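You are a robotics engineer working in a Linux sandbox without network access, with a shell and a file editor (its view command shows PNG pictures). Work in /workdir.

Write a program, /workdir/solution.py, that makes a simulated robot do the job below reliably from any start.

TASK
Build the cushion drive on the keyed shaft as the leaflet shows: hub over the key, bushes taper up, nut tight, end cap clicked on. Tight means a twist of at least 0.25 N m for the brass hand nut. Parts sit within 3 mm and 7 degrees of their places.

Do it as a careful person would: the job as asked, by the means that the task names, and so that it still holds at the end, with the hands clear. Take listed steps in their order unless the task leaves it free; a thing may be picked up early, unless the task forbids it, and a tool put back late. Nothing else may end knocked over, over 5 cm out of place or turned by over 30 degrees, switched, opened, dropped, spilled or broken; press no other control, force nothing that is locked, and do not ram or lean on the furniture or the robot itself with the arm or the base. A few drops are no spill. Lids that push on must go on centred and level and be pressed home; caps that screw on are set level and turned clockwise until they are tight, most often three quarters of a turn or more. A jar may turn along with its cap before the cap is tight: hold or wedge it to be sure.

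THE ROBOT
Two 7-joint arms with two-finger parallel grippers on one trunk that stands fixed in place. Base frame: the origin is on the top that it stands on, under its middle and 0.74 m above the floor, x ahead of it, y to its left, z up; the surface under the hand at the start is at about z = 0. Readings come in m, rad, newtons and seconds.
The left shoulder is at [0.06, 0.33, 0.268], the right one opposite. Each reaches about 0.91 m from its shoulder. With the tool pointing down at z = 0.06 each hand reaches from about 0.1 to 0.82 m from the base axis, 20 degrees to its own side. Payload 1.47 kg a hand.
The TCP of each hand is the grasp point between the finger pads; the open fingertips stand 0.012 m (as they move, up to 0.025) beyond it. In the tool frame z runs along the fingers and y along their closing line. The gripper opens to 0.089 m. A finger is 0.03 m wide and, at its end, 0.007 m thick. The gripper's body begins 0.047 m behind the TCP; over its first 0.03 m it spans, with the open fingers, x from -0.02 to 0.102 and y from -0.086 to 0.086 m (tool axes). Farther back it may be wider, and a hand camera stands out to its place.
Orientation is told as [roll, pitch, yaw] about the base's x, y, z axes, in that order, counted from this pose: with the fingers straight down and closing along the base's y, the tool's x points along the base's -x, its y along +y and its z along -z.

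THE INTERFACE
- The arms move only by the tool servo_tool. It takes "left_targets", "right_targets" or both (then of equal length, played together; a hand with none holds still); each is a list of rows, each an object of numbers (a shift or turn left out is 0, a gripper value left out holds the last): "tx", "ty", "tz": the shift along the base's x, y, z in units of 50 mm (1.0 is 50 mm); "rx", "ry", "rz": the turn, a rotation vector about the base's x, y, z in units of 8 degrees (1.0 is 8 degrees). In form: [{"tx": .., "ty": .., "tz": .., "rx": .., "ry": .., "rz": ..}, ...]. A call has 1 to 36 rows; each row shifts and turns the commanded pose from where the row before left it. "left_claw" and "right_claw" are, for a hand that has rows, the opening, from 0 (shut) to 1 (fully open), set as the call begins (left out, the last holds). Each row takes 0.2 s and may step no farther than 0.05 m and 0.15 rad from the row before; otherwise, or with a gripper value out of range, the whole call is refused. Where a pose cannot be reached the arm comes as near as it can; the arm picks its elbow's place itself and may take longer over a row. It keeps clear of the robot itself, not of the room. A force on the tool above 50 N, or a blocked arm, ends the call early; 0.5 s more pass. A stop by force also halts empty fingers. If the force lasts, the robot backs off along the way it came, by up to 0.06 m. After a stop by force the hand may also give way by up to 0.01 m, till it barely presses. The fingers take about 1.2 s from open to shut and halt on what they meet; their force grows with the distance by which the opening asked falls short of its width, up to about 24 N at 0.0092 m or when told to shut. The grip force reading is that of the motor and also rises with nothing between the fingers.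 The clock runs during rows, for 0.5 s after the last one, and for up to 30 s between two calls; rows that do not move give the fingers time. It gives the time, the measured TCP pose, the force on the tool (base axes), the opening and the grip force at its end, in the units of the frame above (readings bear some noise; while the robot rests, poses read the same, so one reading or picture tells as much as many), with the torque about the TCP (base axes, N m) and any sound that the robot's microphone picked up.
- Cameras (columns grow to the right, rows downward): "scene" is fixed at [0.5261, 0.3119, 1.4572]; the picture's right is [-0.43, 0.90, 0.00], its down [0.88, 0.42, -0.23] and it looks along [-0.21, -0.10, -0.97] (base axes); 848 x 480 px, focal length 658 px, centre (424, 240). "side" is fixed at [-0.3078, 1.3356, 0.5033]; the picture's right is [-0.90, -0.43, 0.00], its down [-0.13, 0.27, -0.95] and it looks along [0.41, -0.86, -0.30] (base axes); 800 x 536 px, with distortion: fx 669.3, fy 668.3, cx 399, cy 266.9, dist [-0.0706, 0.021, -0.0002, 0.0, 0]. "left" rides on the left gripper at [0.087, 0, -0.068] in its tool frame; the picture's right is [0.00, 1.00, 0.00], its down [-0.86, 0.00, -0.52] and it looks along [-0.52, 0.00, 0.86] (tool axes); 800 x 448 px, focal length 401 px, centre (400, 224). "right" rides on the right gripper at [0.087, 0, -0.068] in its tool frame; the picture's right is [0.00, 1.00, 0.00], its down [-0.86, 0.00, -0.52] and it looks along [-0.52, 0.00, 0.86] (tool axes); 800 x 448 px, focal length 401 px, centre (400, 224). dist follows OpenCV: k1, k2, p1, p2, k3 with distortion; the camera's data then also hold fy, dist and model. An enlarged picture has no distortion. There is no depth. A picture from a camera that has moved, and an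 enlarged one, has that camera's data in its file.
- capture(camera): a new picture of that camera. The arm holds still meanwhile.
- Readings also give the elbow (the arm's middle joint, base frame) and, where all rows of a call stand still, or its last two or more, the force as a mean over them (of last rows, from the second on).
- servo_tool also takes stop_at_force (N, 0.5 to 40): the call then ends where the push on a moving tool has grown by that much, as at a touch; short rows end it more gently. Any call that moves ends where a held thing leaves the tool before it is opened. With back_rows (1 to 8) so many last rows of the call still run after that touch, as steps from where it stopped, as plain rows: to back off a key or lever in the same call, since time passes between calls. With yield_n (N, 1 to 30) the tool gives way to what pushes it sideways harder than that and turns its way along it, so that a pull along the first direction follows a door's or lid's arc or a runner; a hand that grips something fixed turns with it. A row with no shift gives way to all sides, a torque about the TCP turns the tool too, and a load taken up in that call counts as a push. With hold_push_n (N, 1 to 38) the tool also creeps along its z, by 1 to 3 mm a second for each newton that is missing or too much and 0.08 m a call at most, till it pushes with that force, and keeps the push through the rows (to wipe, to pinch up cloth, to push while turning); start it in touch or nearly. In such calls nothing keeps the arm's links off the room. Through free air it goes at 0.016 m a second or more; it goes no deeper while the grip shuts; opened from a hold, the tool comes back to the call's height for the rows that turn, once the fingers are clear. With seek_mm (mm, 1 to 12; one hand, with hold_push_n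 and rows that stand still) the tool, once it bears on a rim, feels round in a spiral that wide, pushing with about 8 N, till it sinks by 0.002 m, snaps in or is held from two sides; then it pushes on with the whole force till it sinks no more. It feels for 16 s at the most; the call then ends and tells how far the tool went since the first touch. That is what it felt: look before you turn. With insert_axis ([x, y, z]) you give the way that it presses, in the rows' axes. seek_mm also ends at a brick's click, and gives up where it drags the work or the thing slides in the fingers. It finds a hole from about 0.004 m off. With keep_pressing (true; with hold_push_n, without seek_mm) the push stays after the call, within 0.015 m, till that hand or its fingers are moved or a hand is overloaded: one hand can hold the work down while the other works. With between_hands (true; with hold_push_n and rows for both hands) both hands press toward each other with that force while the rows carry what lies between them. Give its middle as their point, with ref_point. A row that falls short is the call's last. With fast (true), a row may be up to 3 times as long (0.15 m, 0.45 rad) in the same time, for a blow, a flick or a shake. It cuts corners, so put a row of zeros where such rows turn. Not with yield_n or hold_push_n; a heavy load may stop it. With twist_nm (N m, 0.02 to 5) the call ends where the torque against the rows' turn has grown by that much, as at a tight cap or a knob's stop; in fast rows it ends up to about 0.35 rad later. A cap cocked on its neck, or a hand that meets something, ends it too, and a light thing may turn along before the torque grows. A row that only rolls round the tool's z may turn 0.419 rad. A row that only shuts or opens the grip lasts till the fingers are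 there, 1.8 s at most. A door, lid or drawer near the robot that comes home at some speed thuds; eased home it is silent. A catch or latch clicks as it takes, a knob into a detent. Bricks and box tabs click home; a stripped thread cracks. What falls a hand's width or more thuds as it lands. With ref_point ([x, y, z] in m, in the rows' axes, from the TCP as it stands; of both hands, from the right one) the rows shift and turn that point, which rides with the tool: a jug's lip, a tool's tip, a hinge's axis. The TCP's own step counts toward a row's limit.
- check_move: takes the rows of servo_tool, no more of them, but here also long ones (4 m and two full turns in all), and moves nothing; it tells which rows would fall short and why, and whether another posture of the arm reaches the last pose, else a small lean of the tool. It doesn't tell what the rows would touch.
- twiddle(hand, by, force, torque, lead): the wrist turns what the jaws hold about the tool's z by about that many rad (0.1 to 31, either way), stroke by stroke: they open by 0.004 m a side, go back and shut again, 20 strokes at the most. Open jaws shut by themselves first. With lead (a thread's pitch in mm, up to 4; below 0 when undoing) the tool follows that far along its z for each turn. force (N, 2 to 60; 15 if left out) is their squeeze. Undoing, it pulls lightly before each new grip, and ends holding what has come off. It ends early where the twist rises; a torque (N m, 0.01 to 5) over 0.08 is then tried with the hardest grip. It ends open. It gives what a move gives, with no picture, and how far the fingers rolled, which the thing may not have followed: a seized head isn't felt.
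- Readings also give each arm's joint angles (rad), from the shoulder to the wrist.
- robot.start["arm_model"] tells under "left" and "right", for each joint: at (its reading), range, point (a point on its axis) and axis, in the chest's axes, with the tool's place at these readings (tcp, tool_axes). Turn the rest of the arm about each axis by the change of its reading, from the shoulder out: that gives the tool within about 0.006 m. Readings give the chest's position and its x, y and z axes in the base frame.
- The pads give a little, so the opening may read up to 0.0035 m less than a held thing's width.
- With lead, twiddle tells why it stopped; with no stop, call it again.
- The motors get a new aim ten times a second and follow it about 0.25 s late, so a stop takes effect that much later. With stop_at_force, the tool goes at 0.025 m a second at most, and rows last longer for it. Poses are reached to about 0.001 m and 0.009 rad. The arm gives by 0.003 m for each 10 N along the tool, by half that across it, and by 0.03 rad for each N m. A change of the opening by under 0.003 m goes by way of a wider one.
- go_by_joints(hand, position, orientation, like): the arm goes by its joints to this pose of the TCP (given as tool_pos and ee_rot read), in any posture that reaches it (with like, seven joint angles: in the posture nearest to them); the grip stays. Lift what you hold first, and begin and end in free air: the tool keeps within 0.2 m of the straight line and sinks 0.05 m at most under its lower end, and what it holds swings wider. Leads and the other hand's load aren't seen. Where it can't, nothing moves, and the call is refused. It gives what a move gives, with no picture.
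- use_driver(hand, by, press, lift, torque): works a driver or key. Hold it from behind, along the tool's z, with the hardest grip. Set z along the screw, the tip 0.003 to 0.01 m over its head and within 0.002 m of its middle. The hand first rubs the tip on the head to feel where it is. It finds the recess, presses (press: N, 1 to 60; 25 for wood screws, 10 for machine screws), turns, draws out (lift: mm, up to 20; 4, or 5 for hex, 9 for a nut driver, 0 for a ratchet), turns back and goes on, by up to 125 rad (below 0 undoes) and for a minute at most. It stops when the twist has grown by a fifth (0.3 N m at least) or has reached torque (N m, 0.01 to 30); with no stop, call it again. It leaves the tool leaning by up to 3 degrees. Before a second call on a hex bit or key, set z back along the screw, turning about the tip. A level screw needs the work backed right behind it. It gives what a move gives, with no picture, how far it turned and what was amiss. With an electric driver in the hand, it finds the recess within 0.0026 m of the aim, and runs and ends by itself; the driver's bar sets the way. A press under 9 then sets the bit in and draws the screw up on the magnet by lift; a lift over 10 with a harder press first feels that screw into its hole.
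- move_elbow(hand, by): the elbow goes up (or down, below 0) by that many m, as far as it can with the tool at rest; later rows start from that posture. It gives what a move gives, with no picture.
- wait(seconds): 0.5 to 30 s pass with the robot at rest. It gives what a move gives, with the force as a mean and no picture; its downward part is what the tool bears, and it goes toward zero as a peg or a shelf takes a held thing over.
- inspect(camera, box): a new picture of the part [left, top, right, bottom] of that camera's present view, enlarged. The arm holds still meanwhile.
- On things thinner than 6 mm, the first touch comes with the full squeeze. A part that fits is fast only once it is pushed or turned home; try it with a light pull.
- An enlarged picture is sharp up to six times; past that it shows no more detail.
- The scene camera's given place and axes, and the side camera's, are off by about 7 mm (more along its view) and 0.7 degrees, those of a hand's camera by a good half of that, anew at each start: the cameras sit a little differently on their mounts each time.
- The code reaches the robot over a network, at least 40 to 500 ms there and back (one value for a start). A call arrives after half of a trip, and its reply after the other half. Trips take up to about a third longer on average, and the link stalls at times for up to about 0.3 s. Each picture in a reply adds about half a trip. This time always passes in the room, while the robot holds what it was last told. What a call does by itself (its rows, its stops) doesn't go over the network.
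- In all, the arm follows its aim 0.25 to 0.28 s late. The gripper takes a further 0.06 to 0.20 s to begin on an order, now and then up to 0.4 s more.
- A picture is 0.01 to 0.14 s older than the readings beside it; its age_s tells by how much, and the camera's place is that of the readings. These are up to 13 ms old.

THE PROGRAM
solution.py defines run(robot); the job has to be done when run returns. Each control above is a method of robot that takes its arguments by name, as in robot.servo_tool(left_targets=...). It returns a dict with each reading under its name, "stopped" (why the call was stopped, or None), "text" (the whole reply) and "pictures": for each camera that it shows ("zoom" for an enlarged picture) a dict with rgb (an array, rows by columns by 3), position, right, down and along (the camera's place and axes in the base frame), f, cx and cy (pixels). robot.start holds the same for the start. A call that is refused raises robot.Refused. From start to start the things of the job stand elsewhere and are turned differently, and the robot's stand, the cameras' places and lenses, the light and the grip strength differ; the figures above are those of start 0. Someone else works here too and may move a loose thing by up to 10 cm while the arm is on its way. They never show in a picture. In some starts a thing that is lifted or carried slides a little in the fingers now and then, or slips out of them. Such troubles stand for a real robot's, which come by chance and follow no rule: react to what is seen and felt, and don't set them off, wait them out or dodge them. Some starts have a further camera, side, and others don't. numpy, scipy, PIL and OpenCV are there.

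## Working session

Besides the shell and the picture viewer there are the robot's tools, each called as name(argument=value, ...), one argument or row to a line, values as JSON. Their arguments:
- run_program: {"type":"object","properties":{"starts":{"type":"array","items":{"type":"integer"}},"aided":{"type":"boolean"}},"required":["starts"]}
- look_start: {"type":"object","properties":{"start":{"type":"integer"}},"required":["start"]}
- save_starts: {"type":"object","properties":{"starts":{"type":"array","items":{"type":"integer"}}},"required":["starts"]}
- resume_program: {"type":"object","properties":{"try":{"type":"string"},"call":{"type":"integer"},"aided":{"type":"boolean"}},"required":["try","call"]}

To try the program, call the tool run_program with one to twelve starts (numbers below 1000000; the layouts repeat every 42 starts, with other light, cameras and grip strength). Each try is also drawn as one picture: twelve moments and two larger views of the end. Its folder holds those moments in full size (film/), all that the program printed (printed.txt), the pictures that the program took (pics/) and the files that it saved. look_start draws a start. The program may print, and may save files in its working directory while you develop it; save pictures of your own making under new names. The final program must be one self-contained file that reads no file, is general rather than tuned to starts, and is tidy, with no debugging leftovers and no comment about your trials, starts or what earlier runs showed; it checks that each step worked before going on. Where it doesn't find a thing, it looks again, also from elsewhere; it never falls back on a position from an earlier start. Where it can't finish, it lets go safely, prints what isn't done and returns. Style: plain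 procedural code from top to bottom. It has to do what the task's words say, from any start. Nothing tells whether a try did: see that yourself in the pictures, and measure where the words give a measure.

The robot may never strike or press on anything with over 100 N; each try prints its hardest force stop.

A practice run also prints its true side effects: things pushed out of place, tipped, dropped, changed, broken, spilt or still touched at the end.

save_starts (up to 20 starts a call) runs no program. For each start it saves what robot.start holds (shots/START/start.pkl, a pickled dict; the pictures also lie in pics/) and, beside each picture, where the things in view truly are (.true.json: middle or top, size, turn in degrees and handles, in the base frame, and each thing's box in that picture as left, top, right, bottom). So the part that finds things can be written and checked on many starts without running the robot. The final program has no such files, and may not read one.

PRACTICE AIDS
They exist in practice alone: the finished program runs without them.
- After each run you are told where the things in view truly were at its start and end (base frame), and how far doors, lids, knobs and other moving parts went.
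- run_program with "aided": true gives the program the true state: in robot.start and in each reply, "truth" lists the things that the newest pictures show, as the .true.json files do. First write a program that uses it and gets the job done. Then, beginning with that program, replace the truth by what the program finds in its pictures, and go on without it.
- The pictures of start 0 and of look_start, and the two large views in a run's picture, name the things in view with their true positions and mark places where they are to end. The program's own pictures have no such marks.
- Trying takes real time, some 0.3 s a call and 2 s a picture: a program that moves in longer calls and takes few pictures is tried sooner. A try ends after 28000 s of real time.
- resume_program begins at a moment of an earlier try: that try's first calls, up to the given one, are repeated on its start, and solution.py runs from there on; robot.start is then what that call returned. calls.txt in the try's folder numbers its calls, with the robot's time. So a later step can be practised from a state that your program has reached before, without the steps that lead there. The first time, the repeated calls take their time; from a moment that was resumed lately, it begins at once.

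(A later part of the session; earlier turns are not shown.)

run_program(
  starts=[136,100,101,102,107,108,109],
  aided=true,
)

```text
start 136: the program ran to its end; ended at 2328 s after 1028 calls; force stops 0; side effects: none; picture: runs/028_start136/film.png
truly, at the start (base frame, m): small steel hub middle [0.14, 0.056, 0.023], turned 8.0 degrees; drive pin middle [-0.077, 0.054, 0.018], turned 97.0 degrees; red rubber bush middle [0.599, -0.192, 0.011], turned 109.0 degrees; drive pin middle [0.421, -0.282, 0.018], turned 93.0 degrees; red rubber bush middle [0.186, -0.15, 0.011], turned -1.0 degrees; drive pin middle [0.006, 0.092, 0.018], turned -7.0 degrees; red rubber bush middle [0.677, -0.277, 0.011], turned -155.0 degrees; drive pin middle [0.477, -0.195, 0.018], turned 88.0 degrees; red rubber bush middle [0.46, -0.144, 0.011], turned 90.0 degrees; drive pin middle [0.192, -0.088, 0.018], turned 158.0 degrees; red rubber bush middle [0.508, -0.357, 0.011], turned -13.0 degrees; drive pin middle [0.531, -0.133, 0.018], turned -136.0 degrees; red rubber bush middle [0.615, -0.32, 0.011], turned -61.0 degrees; bronze bearing sleeve middle [-0.037, 0.16, 0.019], turned 164.0 degrees; blue pulley middle [0.255, -0.374, 0.016], turned -151.0 degrees; thick steel washer middle [0.588, -0.484, 0.004], turned 122.0 degrees
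truly, at the end (base frame, m): small steel hub middle [0.318, -0.177, 0.051], turned -46.0 degrees; drive pin middle [0.289, -0.147, 0.046], turned 150.0 degrees; red rubber bush middle [0.289, -0.147, 0.051], turned 138.0 degrees; drive pin middle [0.347, -0.207, 0.046], turned 168.0 degrees; red rubber bush middle [0.33, -0.137, 0.051], turned -3.0 degrees; drive pin middle [0.33, -0.137, 0.046], turned 19.0 degrees; red rubber bush middle [0.306, -0.218, 0.051], turned -145.0 degrees; drive pin middle [0.277, -0.187, 0.046], turned 98.0 degrees; red rubber bush middle [0.277, -0.187, 0.051], turned 41.0 degrees; drive pin middle [0.359, -0.167, 0.046], turned 125.0 degrees; red rubber bush middle [0.359, -0.167, 0.051], turned 17.0 degrees; drive pin middle [0.307, -0.217, 0.046], turned -133.0 degrees; red rubber bush middle [0.347, -0.207, 0.051], turned -35.0 degrees; bronze bearing sleeve middle [0.318, -0.177, 0.055], turned 88.0 degrees; blue pulley middle [0.318, -0.177, 0.057], turned -106.0 degrees; thick steel washer middle [0.318, -0.177, 0.078], turned 168.0 degrees
The nut is tight: 0.40 N m.
The drive is built.
snapped True 2328 s, real 2882

start 100: the program ran to its end; ended at 2816 s after 1294 calls; force stops 0; side effects: none; picture: runs/028_start100/film.png
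truly, at the start (base frame, m): small steel hub middle [0.233, 0.44, 0.023], turned 108.0 degrees; drive pin middle [0.116, 0.492, 0.018], turned -52.0 degrees; red rubber bush middle [0.184, 0.325, 0.011], turned -81.0 degrees; drive pin middle [0.353, 0.717, 0.018], turned 140.0 degrees; red rubber bush middle [0.418, 0.191, 0.011], turned -33.0 degrees; drive pin middle [0.161, 0.227, 0.018], turned -153.0 degrees; red rubber bush middle [0.557, 0.026, 0.011], turned 171.0 degrees; drive pin middle [0.207, 0.543, 0.018], turned -126.0 degrees; red rubber bush middle [0.465, 0.44, 0.011], turned -104.0 degrees; drive pin middle [0.454, 0.388, 0.018], turned -75.0 degrees; red rubber bush middle [0.152, -0.022, 0.011], turned -52.0 degrees; drive pin middle [0.469, 0.508, 0.018], turned -58.0 degrees; red rubber bush middle [0.436, 0.115, 0.011], turned -4.0 degrees; bronze bearing sleeve middle [0.295, 0.566, 0.019], turned 70.0 degrees; blue pulley middle [0.225, 0.097, 0.016], turned 166.0 degrees; thick steel washer middle [0.404, -0.179, 0.004], turned -146.0 degrees
truly, at the end (base frame, m): small steel hub middle [0.3, 0.25, 0.051], turned -89.0 degrees; drive pin middle [0.3, 0.292, 0.046], turned -105.0 degrees; red rubber bush middle [0.301, 0.208, 0.051], turned -154.0 degrees; drive pin middle [0.264, 0.27, 0.046], turned -25.0 degrees; red rubber bush middle [0.263, 0.27, 0.051], turned 114.0 degrees; drive pin middle [0.337, 0.23, 0.046], turned -131.0 degrees; red rubber bush middle [0.264, 0.228, 0.051], turned 169.0 degrees; drive pin middle [0.336, 0.271, 0.046], turned 167.0 degrees; red rubber bush middle [0.3, 0.292, 0.051], turned -136.0 degrees; drive pin middle [0.301, 0.208, 0.046], turned -115.0 degrees; red rubber bush middle [0.337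, 0.23, 0.051], turned 10.0 degrees; drive pin middle [0.264, 0.228, 0.046], turned -96.0 degrees; red rubber bush middle [0.336, 0.271, 0.051], turned 10.0 degrees; bronze bearing sleeve middle [0.3, 0.25, 0.055], turned 10.0 degrees; blue pulley middle [0.3, 0.25, 0.057], turned -149.0 degrees; thick steel washer middle [0.3, 0.25, 0.079], turned -110.0 degrees
The nut is tight: 0.52 N m.
Not done: cap; a cap could not be fitted.
snapped False 2816 s, real 3552

start 101: the program ran to its end; ended at 3330 s after 1451 calls; force stops 0; side effects: none; picture: runs/028_start101/film.png
truly, at the start (base frame, m): small steel hub middle [0.162, 0.155, 0.023], turned -66.0 degrees; drive pin middle [0.221, 0.283, 0.018], turned -163.0 degrees; red rubber bush middle [0.307, 0.154, 0.011], turned -164.0 degrees; drive pin middle [0.488, 0.329, 0.018], turned 158.0 degrees; red rubber bush middle [0.318, 0.24, 0.011], turned -117.0 degrees; drive pin middle [0.473, 0.227, 0.018], turned -177.0 degrees; red rubber bush middle [0.172, 0.058, 0.011], turned -89.0 degrees; drive pin middle [0.226, -0.05, 0.018], turned -173.0 degrees; red rubber bush middle [0.189, -0.01, 0.011], turned -98.0 degrees; drive pin middle [0.552, 0.383, 0.018], turned 131.0 degrees; red rubber bush middle [0.41, 0.091, 0.011], turned -63.0 degrees; drive pin middle [0.414, 0.03, 0.018], turned 4.0 degrees; red rubber bush middle [0.413, -0.105, 0.011], turned -168.0 degrees; bronze bearing sleeve middle [0.392, 0.455, 0.019], turned -4.0 degrees; blue pulley middle [0.287, -0.155, 0.016], turned -78.0 degrees; thick steel washer middle [0.307, -0.301, 0.004], turned 176.0 degrees
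truly, at the end (base frame, m): small steel hub middle [0.3, 0.05, 0.051], turned -92.0 degrees; drive pin middle [0.337, 0.069, 0.046], turned -177.0 degrees; red rubber bush middle [0.262, 0.03, 0.051], turned -25.0 degrees; drive pin middle [0.335, 0.027, 0.046], turned 113.0 degrees; red rubber bush middle [0.335, 0.028, 0.051], turned -142.0 degrees; drive pin middle [0.302, 0.092, 0.046], turned 151.0 degrees; red rubber bush middle [0.301, 0.091, 0.051], turned -67.0 degrees; drive pin middle [0.264, 0.072, 0.046], turned -158.0 degrees; red rubber bush middle [0.264, 0.072, 0.051], turned 20.0 degrees; drive pin middle [0.298, 0.008, 0.046], turned 64.0 degrees; red rubber bush middle [0.298, 0.008, 0.051], turned -45.0 degrees; drive pin middle [0.263, 0.03, 0.046], turned -155.0 degrees; red rubber bush middle [0.337, 0.069, 0.051], turned -141.0 degrees; bronze bearing sleeve middle [0.3, 0.05, 0.055], turned -68.0 degrees; blue pulley middle [0.299, 0.05, 0.057], turned -32.0 degrees; thick steel washer middle [0.3, 0.05, 0.078], turned -128.0 degrees
The nut is tight: 0.57 N m.
Not done: cap; a cap could not be found.
snapped False 3330 s, real 3922

start 102: the program ran to its end; ended at 2228 s after 1137 calls; force stops 0; side effects: none; picture: runs/028_start102/film.png
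truly, at the start (base frame, m): small steel hub middle [0.128, 0.198, 0.023], turned -175.0 degrees; drive pin middle [0.479, 0.192, 0.018], turned -52.0 degrees; red rubber bush middle [0.406, -0.157, 0.011], turned 115.0 degrees; drive pin middle [0.494, 0.121, 0.018], turned -167.0 degrees; red rubber bush middle [0.322, -0.1, 0.011], turned -23.0 degrees; drive pin middle [0.225, 0.048, 0.018], turned -151.0 degrees; red rubber bush middle [0.456, -0.113, 0.011], turned 68.0 degrees; drive pin middle [0.223, 0.418, 0.018], turned 21.0 degrees; red rubber bush middle [0.218, 0.189, 0.011], turned 2.0 degrees; drive pin middle [0.271, 0.223, 0.018], turned -106.0 degrees; red rubber bush middle [0.452, 0.079, 0.011], turned -75.0 degrees; drive pin middle [0.322, 0.185, 0.018], turned -12.0 degrees; red rubber bush middle [0.311, -0.158, 0.011], turned -28.0 degrees; bronze bearing sleeve middle [0.199, 0.504, 0.019], turned -155.0 degrees; blue pulley middle [0.178, -0.083, 0.016], turned 117.0 degrees; thick steel washer middle [0.454, -0.008, 0.004], turned -95.0 degrees
truly, at the end (base frame, m): small steel hub middle [0.3, 0.05, 0.051], turned -91.0 degrees; drive pin middle [0.299, 0.008, 0.046], turned -94.0 degrees; red rubber bush middle [0.265, 0.072, 0.051], turned 151.0 degrees; drive pin middle [0.265, 0.072, 0.046], turned 165.0 degrees; red rubber bush middle [0.337, 0.07, 0.051], turned -11.0 degrees; drive pin middle [0.337, 0.07, 0.046], turned 98.0 degrees; red rubber bush middle [0.301, 0.092, 0.051], turned 100.0 degrees; drive pin middle [0.337, 0.028, 0.046], turned -57.0 degrees; red rubber bush middle [0.299, 0.008, 0.051], turned -35.0 degrees; drive pin middle [0.301, 0.092, 0.046], turned -125.0 degrees; red rubber bush middle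 [0.336, 0.029, 0.051], turned -88.0 degrees; drive pin middle [0.264, 0.03, 0.046], turned -36.0 degrees; red rubber bush middle [0.264, 0.03, 0.051], turned -5.0 degrees; bronze bearing sleeve middle [0.3, 0.05, 0.055], turned 78.0 degrees; blue pulley middle [0.301, 0.05, 0.057], turned 148.0 degrees; thick steel washer middle [0.3, 0.05, 0.078], turned -105.0 degrees
The nut is tight: 0.35 N m.
Not done: cap; a cap could not be fitted.
snapped False 2228 s, real 2854

start 107: the program ran to its end; ended at 2176 s after 948 calls; force stops 0; side effects: none; picture: runs/028_start107/film.png
truly, at the start (base frame, m): small steel hub middle [0.137, 0.047, 0.023], turned 29.0 degrees; drive pin middle [0.425, 0.338, 0.018], turned 85.0 degrees; red rubber bush middle [0.442, 0.171, 0.011], turned 26.0 degrees; drive pin middle [0.503, 0.192, 0.018], turned -107.0 degrees; red rubber bush middle [0.169, -0.132, 0.011], turned -64.0 degrees; drive pin middle [0.306, 0.365, 0.018], turned 127.0 degrees; red rubber bush middle [0.529, -0.344, 0.011], turned 43.0 degrees; drive pin middle [0.32, 0.091, 0.018], turned 0.0 degrees; red rubber bush middle [0.458, -0.093, 0.011], turned -72.0 degrees; drive pin middle [0.404, -0.091, 0.018], turned 44.0 degrees; red rubber bush middle [0.468, -0.024, 0.011], turned -167.0 degrees; drive pin middle [0.48, -0.229, 0.018], turned 132.0 degrees; red rubber bush middle [0.445, -0.159, 0.011], turned -10.0 degrees; bronze bearing sleeve middle [0.298, 0.286, 0.019], turned 0.0 degrees; blue pulley middle [0.342, -0.197, 0.016], turned -98.0 degrees; thick steel washer middle [0.369, -0.322, 0.004], turned 178.0 degrees
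truly, at the end (base frame, m): small steel hub middle [0.3, -0.05, 0.051], turned -91.0 degrees; drive pin middle [0.337, -0.029, 0.046], turned 39.0 degrees; red rubber bush middle [0.442, 0.171, 0.011], turned 26.0 degrees; drive pin middle [0.301, -0.008, 0.046], turned -134.0 degrees; red rubber bush middle [0.169, -0.132, 0.011], turned -64.0 degrees; drive pin middle [0.264, -0.07, 0.046], turned 59.0 degrees; red rubber bush middle [0.529, -0.344, 0.011], turned 43.0 degrees; drive pin middle [0.264, -0.029, 0.046], turned -4.0 degrees; red rubber bush middle [0.458, -0.093, 0.011], turned -72.0 degrees; drive pin middle [0.226, -0.007, 0.008], turned -1.0 degrees; red rubber bush middle [0.468, -0.024, 0.011], turned -167.0 degrees; drive pin middle [0.3, -0.092, 0.046], turned 162.0 degrees; red rubber bush middle [0.445, -0.159, 0.011], turned -10.0 degrees; bronze bearing sleeve middle [0.298, 0.286, 0.019], turned 0.0 degrees; blue pulley middle [0.342, -0.197, 0.016], turned -98.0 degrees; thick steel washer middle [0.369, -0.322, 0.004], turned 178.0 degrees
Not done: pin, bush, sleeve, pulley, washer, spacer, nut, cap; a pin could not be fitted.
snapped False 2175 s, real 2768

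start 108: the program ran to its end; ended at 4184 s after 1990 calls; force stops 0; side effects: none; picture: runs/028_start108/film.png
truly, at the start (base frame, m): small steel hub middle [0.183, 0.364, 0.023], turned 95.0 degrees; drive pin middle [0.352, 0.542, 0.018], turned -17.0 degrees; red rubber bush middle [0.321, 0.441, 0.011], turned 113.0 degrees; drive pin middle [0.494, 0.396, 0.018], turned 65.0 degrees; red rubber bush middle [0.445, 0.371, 0.011], turned -176.0 degrees; drive pin middle [0.318, 0.503, 0.018], turned 32.0 degrees; red rubber bush middle [0.499, 0.333, 0.011], turned -53.0 degrees; drive pin middle [0.378, 0.645, 0.018], turned 14.0 degrees; red rubber bush middle [0.445, 0.441, 0.011], turned -102.0 degrees; drive pin middle [0.412, 0.69, 0.018], turned -82.0 degrees; red rubber bush middle [0.481, 0.103, 0.011], turned -69.0 degrees; drive pin middle [0.524, 0.461, 0.018], turned -12.0 degrees; red rubber bush middle [0.363, -0.179, 0.011], turned 131.0 degrees; bronze bearing sleeve middle [0.115, 0.506, 0.019], turned 32.0 degrees; blue pulley middle [0.374, 0.046, 0.016], turned 1.0 degrees; thick steel washer middle [0.221, -0.007, 0.004], turned -130.0 degrees
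truly, at the end (base frame, m): small steel hub middle [0.3, 0.25, 0.051], turned -93.0 degrees; drive pin middle [0.298, 0.208, 0.046], turned -82.0 degrees; red rubber bush middle [0.336, 0.227, 0.051], turned 75.0 degrees; drive pin middle [0.338, 0.269, 0.046], turned 171.0 degrees; red rubber bush middle [0.265, 0.273, 0.051], turned 33.0 degrees; drive pin middle [0.336, 0.227, 0.046], turned -26.0 degrees; red rubber bush middle [0.338, 0.269, 0.051], turned -69.0 degrees; drive pin middle [0.302, 0.292, 0.046], turned -46.0 degrees; red rubber bush middle [0.298, 0.208, 0.051], turned -163.0 degrees; drive pin middle [0.265, 0.273, 0.046], turned -27.0 degrees; red rubber bush middle [0.303, 0.292, 0.051], turned -56.0 degrees; drive pin middle [0.263, 0.231, 0.046], turned -59.0 degrees; red rubber bush middle [0.263, 0.231, 0.051], turned 165.0 degrees; bronze bearing sleeve middle [0.3, 0.25, 0.055], turned -57.0 degrees; blue pulley middle [0.301, 0.25, 0.057], turned 26.0 degrees; thick steel washer middle [0.3, 0.25, 0.078], turned -88.0 degrees
The nut is tight: 0.33 N m.
Not done: cap; a cap could not be fitted.
snapped False 4184 s, real 4766

start 109: the program ran to its end; ended at 2229 s after 1098 calls; force stops 0; side effects: none; picture: runs/028_start109/film.png
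truly, at the start (base frame, m): small steel hub middle [0.517, 0.291, 0.023], turned -179.0 degrees; drive pin middle [0.265, 0.338, 0.018], turned 162.0 degrees; red rubber bush middle [0.462, -0.028, 0.011], turned 178.0 degrees; drive pin middle [0.479, -0.072, 0.018], turned -149.0 degrees; red rubber bush middle [0.192, -0.13, 0.011], turned -130.0 degrees; drive pin middle [0.305, 0.256, 0.018], turned -10.0 degrees; red rubber bush middle [0.462, -0.116, 0.011], turned -14.0 degrees; drive pin middle [0.176, 0.028, 0.018], turned 94.0 degrees; red rubber bush middle [0.343, -0.401, 0.011], turned 142.0 degrees; drive pin middle [0.488, 0.14, 0.018], turned -102.0 degrees; red rubber bush middle [0.302, -0.161, 0.011], turned -161.0 degrees; drive pin middle [0.351, 0.064, 0.018], turned -84.0 degrees; red rubber bush middle [0.409, -0.262, 0.011], turned 142.0 degrees; bronze bearing sleeve middle [0.272, 0.457, 0.019], turned 69.0 degrees; blue pulley middle [0.065, -0.174, 0.016], turned -12.0 degrees; thick steel washer middle [0.318, -0.282, 0.004], turned 85.0 degrees
truly, at the end (base frame, m): small steel hub middle [0.3, -0.05, 0.051], turned -93.0 degrees; drive pin middle [0.298, -0.092, 0.046], turned 101.0 degrees; red rubber bush middle [0.263, -0.069, 0.051], turned 156.0 degrees; drive pin middle [0.335, -0.073, 0.046], turned -135.0 degrees; red rubber bush middle [0.302, -0.008, 0.051], turned -110.0 degrees; drive pin middle [0.265, -0.027, 0.046], turned -55.0 degrees; red rubber bush middle [0.298, -0.092, 0.051], turned 4.0 degrees; drive pin middle [0.302, -0.008, 0.046], turned 102.0 degrees; red rubber bush middle [0.335, -0.073, 0.051], turned -159.0 degrees; drive pin middle [0.263, -0.069, 0.046], turned -142.0 degrees; red rubber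 bush middle [0.265, -0.027, 0.051], turned 22.0 degrees; drive pin middle [0.338, -0.031, 0.046], turned 90.0 degrees; red rubber bush middle [0.338, -0.03, 0.051], turned -79.0 degrees; bronze bearing sleeve middle [0.3, -0.05, 0.055], turned -22.0 degrees; blue pulley middle [0.3, -0.05, 0.057], turned -33.0 degrees; thick steel washer middle [0.3, -0.05, 0.079], turned 120.0 degrees
The nut is tight: 0.32 N m.
The drive is built.
snapped True 2229 s, real 3157
```

```bash
cd /workdir; ls; ls dev; wc -l dev/src/*
```

```text
dev
pics
runs
shots
solution.py
start0
base.py
build.sh
cal0.py
col.py
dims.py
dv.py
e1.py
e2.py
e3.py
e4.py
e5.py
e6.py
e7.py
e8.py
ed.py
fake.py
fixd.py
hooks.py
kin.py
lay.png
lg.sh
lint.py
m0.png
m1.png
m1.txt
m2.png
m2.txt
m_left0.npy
mkres.py
mont.py
odd.py
p_cap1.py
p_first.py
p_flip.py
p_inject.py
p_none.py
p_nut1.py
p_nut2.py
p_park.py
p_probe.py
p_res.py
p_survey.py
p_wob.py
slips.py
sol.py
src
src_013
src_017
src_021
src_026
src_027
t.png
t.py
t1.png
t28.py
t63.py
t70.py
t97.py
t97b.py
t97c.py
tcal.py
tcapdim.py
tchain.py
tcham.py
tcover.py
tdbg.py
tdim2.py
tfind.py
tfix.py
tflip.py
tflip2.py
tgrip.py
theld.py
theld2.py
theld3.py
theld4.py
thub.py
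tins.py
tmaps.py
tmass.py
tmem.py
tnut0.py
tnut1.py
tnutdim.py
tparts.py
tplan.py
tplan2.py
tpost.py
tprobe.py
tprobe2.py
tprobe3.py
tref.py
truth.py
tseat.py
tseat2.py
tshow.py
tsp.py
tstart.py
tstate.py
unw2.py
unwrap.py
vm.py
  215 dev/src/10_shapes.py
  141 dev/src/20_vision.py
  357 dev/src/30_find.py
  315 dev/src/40_arm.py
  226 dev/src/50_plan.py
  170 dev/src/60_job.py
  423 dev/src/70_handle.py
 1847 total
```

```bash
cd /workdir/dev; cat p_flip.py; cat build.sh; cat lg.sh; cat hooks.py | head -150
```

```text
RNG = np.random.default_rng()
_choose, _fit_all = choose_plan, fit_all
def choose_plan(part, banned, aside=False):
    if DEV.get("force") is None: return _choose(part, banned, aside)
    part["endwise"] = False
    r = plan_transfer(part, DEV["force"](part), banned); log("NOTE forced", r and round(r["cost"], 2)); return r
def set_to(part, places):
    DEV["force"] = places
    if choose_plan(part, []): transfer(part, aside=True)
    DEV["force"] = None; part["attempts"] = 0
    return any(t is part for t in STATE["things"])
def forget(part):
    log("NOTE forget", show(part)); STATE["things"] = all_but(part); find_again(part["kind"], part["p"])
def flip(kind, steps):
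    part = max(known(kind, False), key=lambda p: -abs(np.linalg.norm(p["p"] - SHOULDER[nearer_hand(p["p"])]) - .38) - tilt_of(p))
    for tilt in resting_tilts(kind)[1:1 + steps]:
        if not set_to(part, lambda p: resting_places(p, tilt)): return
    forget(part)
def wedge(kind):
    part = min(known(kind, False), key=lambda p: np.linalg.norm(p["p"] - known("shaft")[0]["p"]) + (tilt_of(p) > 2))
    shaft = known("shaft")[0]; options = []
    for out, half in ((shaft["R"][:, 0], .065), (-shaft["R"][:, 0], .065), (shaft["R"][:, 1], .075), (-shaft["R"][:, 1], .075)):
        for side in (-.04, 0, .04):
            spot = shaft["p"] + out * (half + .06) + np.cross(UP, out) * side
            options.append((min(distance_to(t, spot + UP * .01) for t in all_but(part)) + RNG.random() * .01, spot, out))
    _, spot, out = max(options, key=lambda o: o[0]); tilt = resting_tilts(kind)[1]
    yaws = heading(out) + np.radians([90, -90, 70, -70, 110, -110])
    if not set_to(part, lambda p: [{**resting(kind, spot, tilt, y, DROP * (kind != "pin")), "drop": DROP * (kind != "pin")} for y in yaws]) or tilt_of(part) < 1: return
    hand = nearer_hand(spot); y = heading(out) + np.pi / 2; b = heading(spot - SHOULDER[hand]); axes = tool_axes(b + wrap(y - b, np.pi))
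    start = spot + out * .03 + UP * (tip_reach(0) + .004)
    if travel(hand, raised((start, axes), .06), 0):
        move(hand, [(start, axes)], stop_at_force=5); move(hand, [(start - out * (.09 - .007 - RADIUS[kind] - .001), axes)], stop_at_force=3)
        move(hand, [(STATE["aim"][hand][0] + out * .004, axes)], speed=.02); move(hand, [raised(STATE["aim"][hand], .08)], speed=.1)
    part["p"] = part["p"] - out * .05; forget(part)
_end_holds = end_holds
def end_holds(part): return []
def fit_all(kind):
    if not DEV.get("did" + kind):
        DEV["did" + kind] = True; STATE["step"] = kind
        if kind == "bush": flip(kind, 2)
        if kind in ("pin", "bush"): wedge(kind)
        if kind in ("nut", "cap"): flip(kind, 2 if RNG.random() < .7 else 1)
    _fit_all(kind)
#!/bin/bash
cd /workdir; cat dev/src/*.py > dev/sol.py
if [ "$1" = final ]; then cp dev/sol.py solution.py; elif [ -n "$1" ]; then cat dev/sol.py dev/hooks.py $1 > solution.py; fi
#!/bin/bash
# lg.sh run start from to : log lines between call numbers
awk -v a=${3:-0} -v b=${4:-99999} '{if (match($0,/^\[[0-9]+/)) n=substr($0,2,RLENGTH-1)+0; if(n>=a&&n<=b) print}' /workdir/runs/$1_start$2/log.txt | sed -e 's/  */ /g' -e 's/\[ /[/g' -e 's/ \]/]/g' -e 's/0000000[0-9]*//g' -e 's/stop_at_force/saf/' | cut -c1-${W:-190}


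# ---- dev hooks
import pickle as _pk, time as _tm
np.set_printoptions(precision=4, suppress=True, linewidth=170)
_call, _look, _move, _gbj = call, look, move, go_by_joints
DEV = {"n": 0, "log": None, "t0": _tm.time()}
def log(*a):
    if DEV["log"] is None: DEV["log"] = open("log.txt", "w")
    print(f"[{DEV['n']} {STATE['reading']['clock']:.0f}]", *a, file=DEV["log"], flush=True)
def snapshot():
    return {k: STATE[k] for k in STATE if k not in ("robot", "holds", "views", "reading")}
def call(name, **a):
    DEV["n"] += 1
    try: r = _call(name, **a)
    except STATE["robot"].Refused as e:
        DEV["n"] -= 1; log("REFUSED", name, e); raise
    DEV["reply"] = r
    if r.get("truth"): DEV["truth"] = r["truth"]
    if name == "check_move":
        if "every" not in r["text"]: log(r["text"])
        return r
    if name not in ("servo_tool", "go_by_joints", "capture", "inspect", "wait"): log(name, a, r["text"].split("clock")[0][-600:], r.get("stopped"))
    odd = [(k, v) for k, v in r.items() if k not in STATE["robot"].start and k not in ("pictures", "text", "truth", "stopped") and "joints allow" not in k and "mean" not in k and "age" not in k and k != "taken"]
    if odd or r.get("stopped"): log("   ", name, "stopped:", (r.get("stopped") or "").split("; the commanded")[0], [o for o in odd if not o[0].startswith("stopped")])
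    return r
def look(hand):
    v = _look(hand)
    p = dict(DEV["reply"]["pictures"][hand]); p["rgb"] = cv2.imencode(".png", p["rgb"])[1]
    _pk.dump((p, hand, v["tool"], v["width"], snapshot(), DEV["reply"].get("truth")), open(f"v{DEV['n']:04d}.pkl", "wb"))
    log("look", hand)
    return v
def _report(what, hand, goal, ok, extra=""):
    p, R = tool_pose(hand)
    log(what, hand, goal[0].round(3), "ok" if ok else "SHORT", "err", ((p - goal[0]) * 1000).round(1), (turn_between(goal[1], R) * 1000).round(), "F", reading(hand, "force"), "w", reading(hand, "width"), extra, ("Mz %.2f" % reading(hand, "moment")[2]) if STATE["step"] == "nut" else "")
def move(hand, poses, *a, **k):
    ok = _move(hand, poses, *a, **k); _report("move", hand, poses[-1], ok, k or ""); return ok
def go_by_joints(hand, way):
    ok = _gbj(hand, way); _report("gbj", hand, way[-1], ok); return ok
def show(t):
    return t and f"{t['kind']} {(t['p']*1000).round(1)} tilt {np.degrees(np.arccos(np.clip(t['R'][2,2],-1,1))):.1f} hd {np.degrees(heading(t['R'][:,2])):.0f} yaw {np.degrees(heading(t['R'][:,0])):.1f} m {t.get('merit',0):.2f}"
def true_near(part):
    NAME = {'small steel hub':'hub','drive pin':'pin','red rubber bush':'bush','bronze bearing sleeve':'sleeve','blue pulley':'pulley','thick steel washer':'washer'}
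    c = [x for x in DEV.get("truth", []) if NAME.get(x["name"], x["name"].split()[-1]) == part["kind"]]
    x = min(c, key=lambda x: np.linalg.norm(x["centre"] - middle(part)), default=None)
    return x and f"| true off {((x['centre'] - middle(part)) * 1000).round(1)} tilt {x['tilt']} yaw {x['yaw']}"
def spy(name, after):
    f = globals()[name]
    def g(*a, **k):
        t0 = _tm.time(); pre = [dict(x) if isinstance(x, dict) else x for x in a]; t0 = _tm.process_time()
        r = f(*a, **k); log(f"<{name} {_tm.process_time() - t0:.1f}s>", after(r, a, pre)); return r
    globals()[name] = g
def _held(r, a, pre):
    R = a[0]["tool"][1]
    return f"{r} shift(tool) {((middle(a[1]) - middle(pre[1])) @ R * 1000).round(2)} turn {np.degrees(turn_between(pre[1]['R'], a[1]['R']) @ R).round(1)} {show(a[1])} {true_near(a[1])}"
_lean = lambda pose: round(np.degrees(np.arccos(-pose[1][2,2].clip(-1,1))))
spy("choose_plan", lambda r, a, pre: r and f"{a[0]['kind']} {r['hand']} cost {r['cost']:.2f} open {r['opening']:.3f} lean {_lean(r['pick'])} pick {r['pick'][0]} to {'drive' if r['seats'][0].get('seated') else show(r['seats'][0])}")
spy("plan_put", lambda r, a, pre: r and f"lean {_lean(r[1])} seat {r[0]['p']}")
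spy("find_again", lambda r, a, pre: [show(t) for t in known(a[0], False)])
spy("check_seated", lambda r, a, pre: f"{any(t is a[1] for t in STATE['things']) and a[1]['seated']} {show(a[1])} {true_near(a[1])}")
spy("inspect_part", lambda r, a, pre: f"{r} {show(a[1])} moved {((a[1]['p'] - pre[1]['p']) * 1000).round(1)} {true_near(a[1])}")
spy("measure_held", _held)
spy("measure_seat", lambda r, a, pre: f"moved {((r['p'] - a[2]['p']) * 1000).round(2)}")
spy("insert", lambda r, a, pre: f"{r} off seat {((a[1]['p'] - a[2]['p']) * 1000).round(1)}")
spy("study_bench", lambda r, a, pre: "\n   ".join([str(STATE["mount"])] + [show(t) for t in STATE["things"][4:]]))
def checkpoint(tag=""):
    log("CHECKPOINT", tag); _pk.dump(snapshot(), open(f"s{DEV['n']:04d}.pkl", "wb"))
def restore(robot, blob, n):
    import base64, zlib
    st = _pk.loads(zlib.decompress(base64.b64decode(blob)))
    r = robot.wait(seconds=0.5)
    model = robot.start.get("arm_model") or st.get("arm_model")
    robot.start.update({k: v for k, v in r.items() if k != "pictures"}, arm_model=model)
    st.pop("arm_model", None)
    begin(robot); STATE.update(st); DEV["n"] = n + 1
spy("sightings_on_things", lambda r, a, pre: [show(t) + str(t.get("seated")) for t in r])
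spy("measure_height", lambda r, a, pre: f"{a[1]['kind']} {r * 1000:.1f}")
spy("measure_bushes", lambda r, a, pre: f"yaw {np.degrees(heading(seats_for('pulley')[0]['R'][:, 0])):.1f} m {[round(b['merit'], 2) for b in known('bush')]}")
spy("tighten_nut", lambda r, a, pre: r)
_transfer = transfer
def transfer(part, *a, **k):
    checkpoint(part["kind"]); return _transfer(part, *a, **k)
_run = run
def run(robot):
    _run(robot); print("snapped", STATE["snapped"], round(STATE["reading"]["clock"]), "s, real", round(_tm.time() - DEV["t0"]))
spy("note_wall", lambda r, a, pre: show(a[0]))
spy("try_twist", lambda r, a, pre: f"{r} M {reading(a[0], 'moment')}")
spy("draw_out", lambda r, a, pre: "NOTE " + show(a[0]))
```

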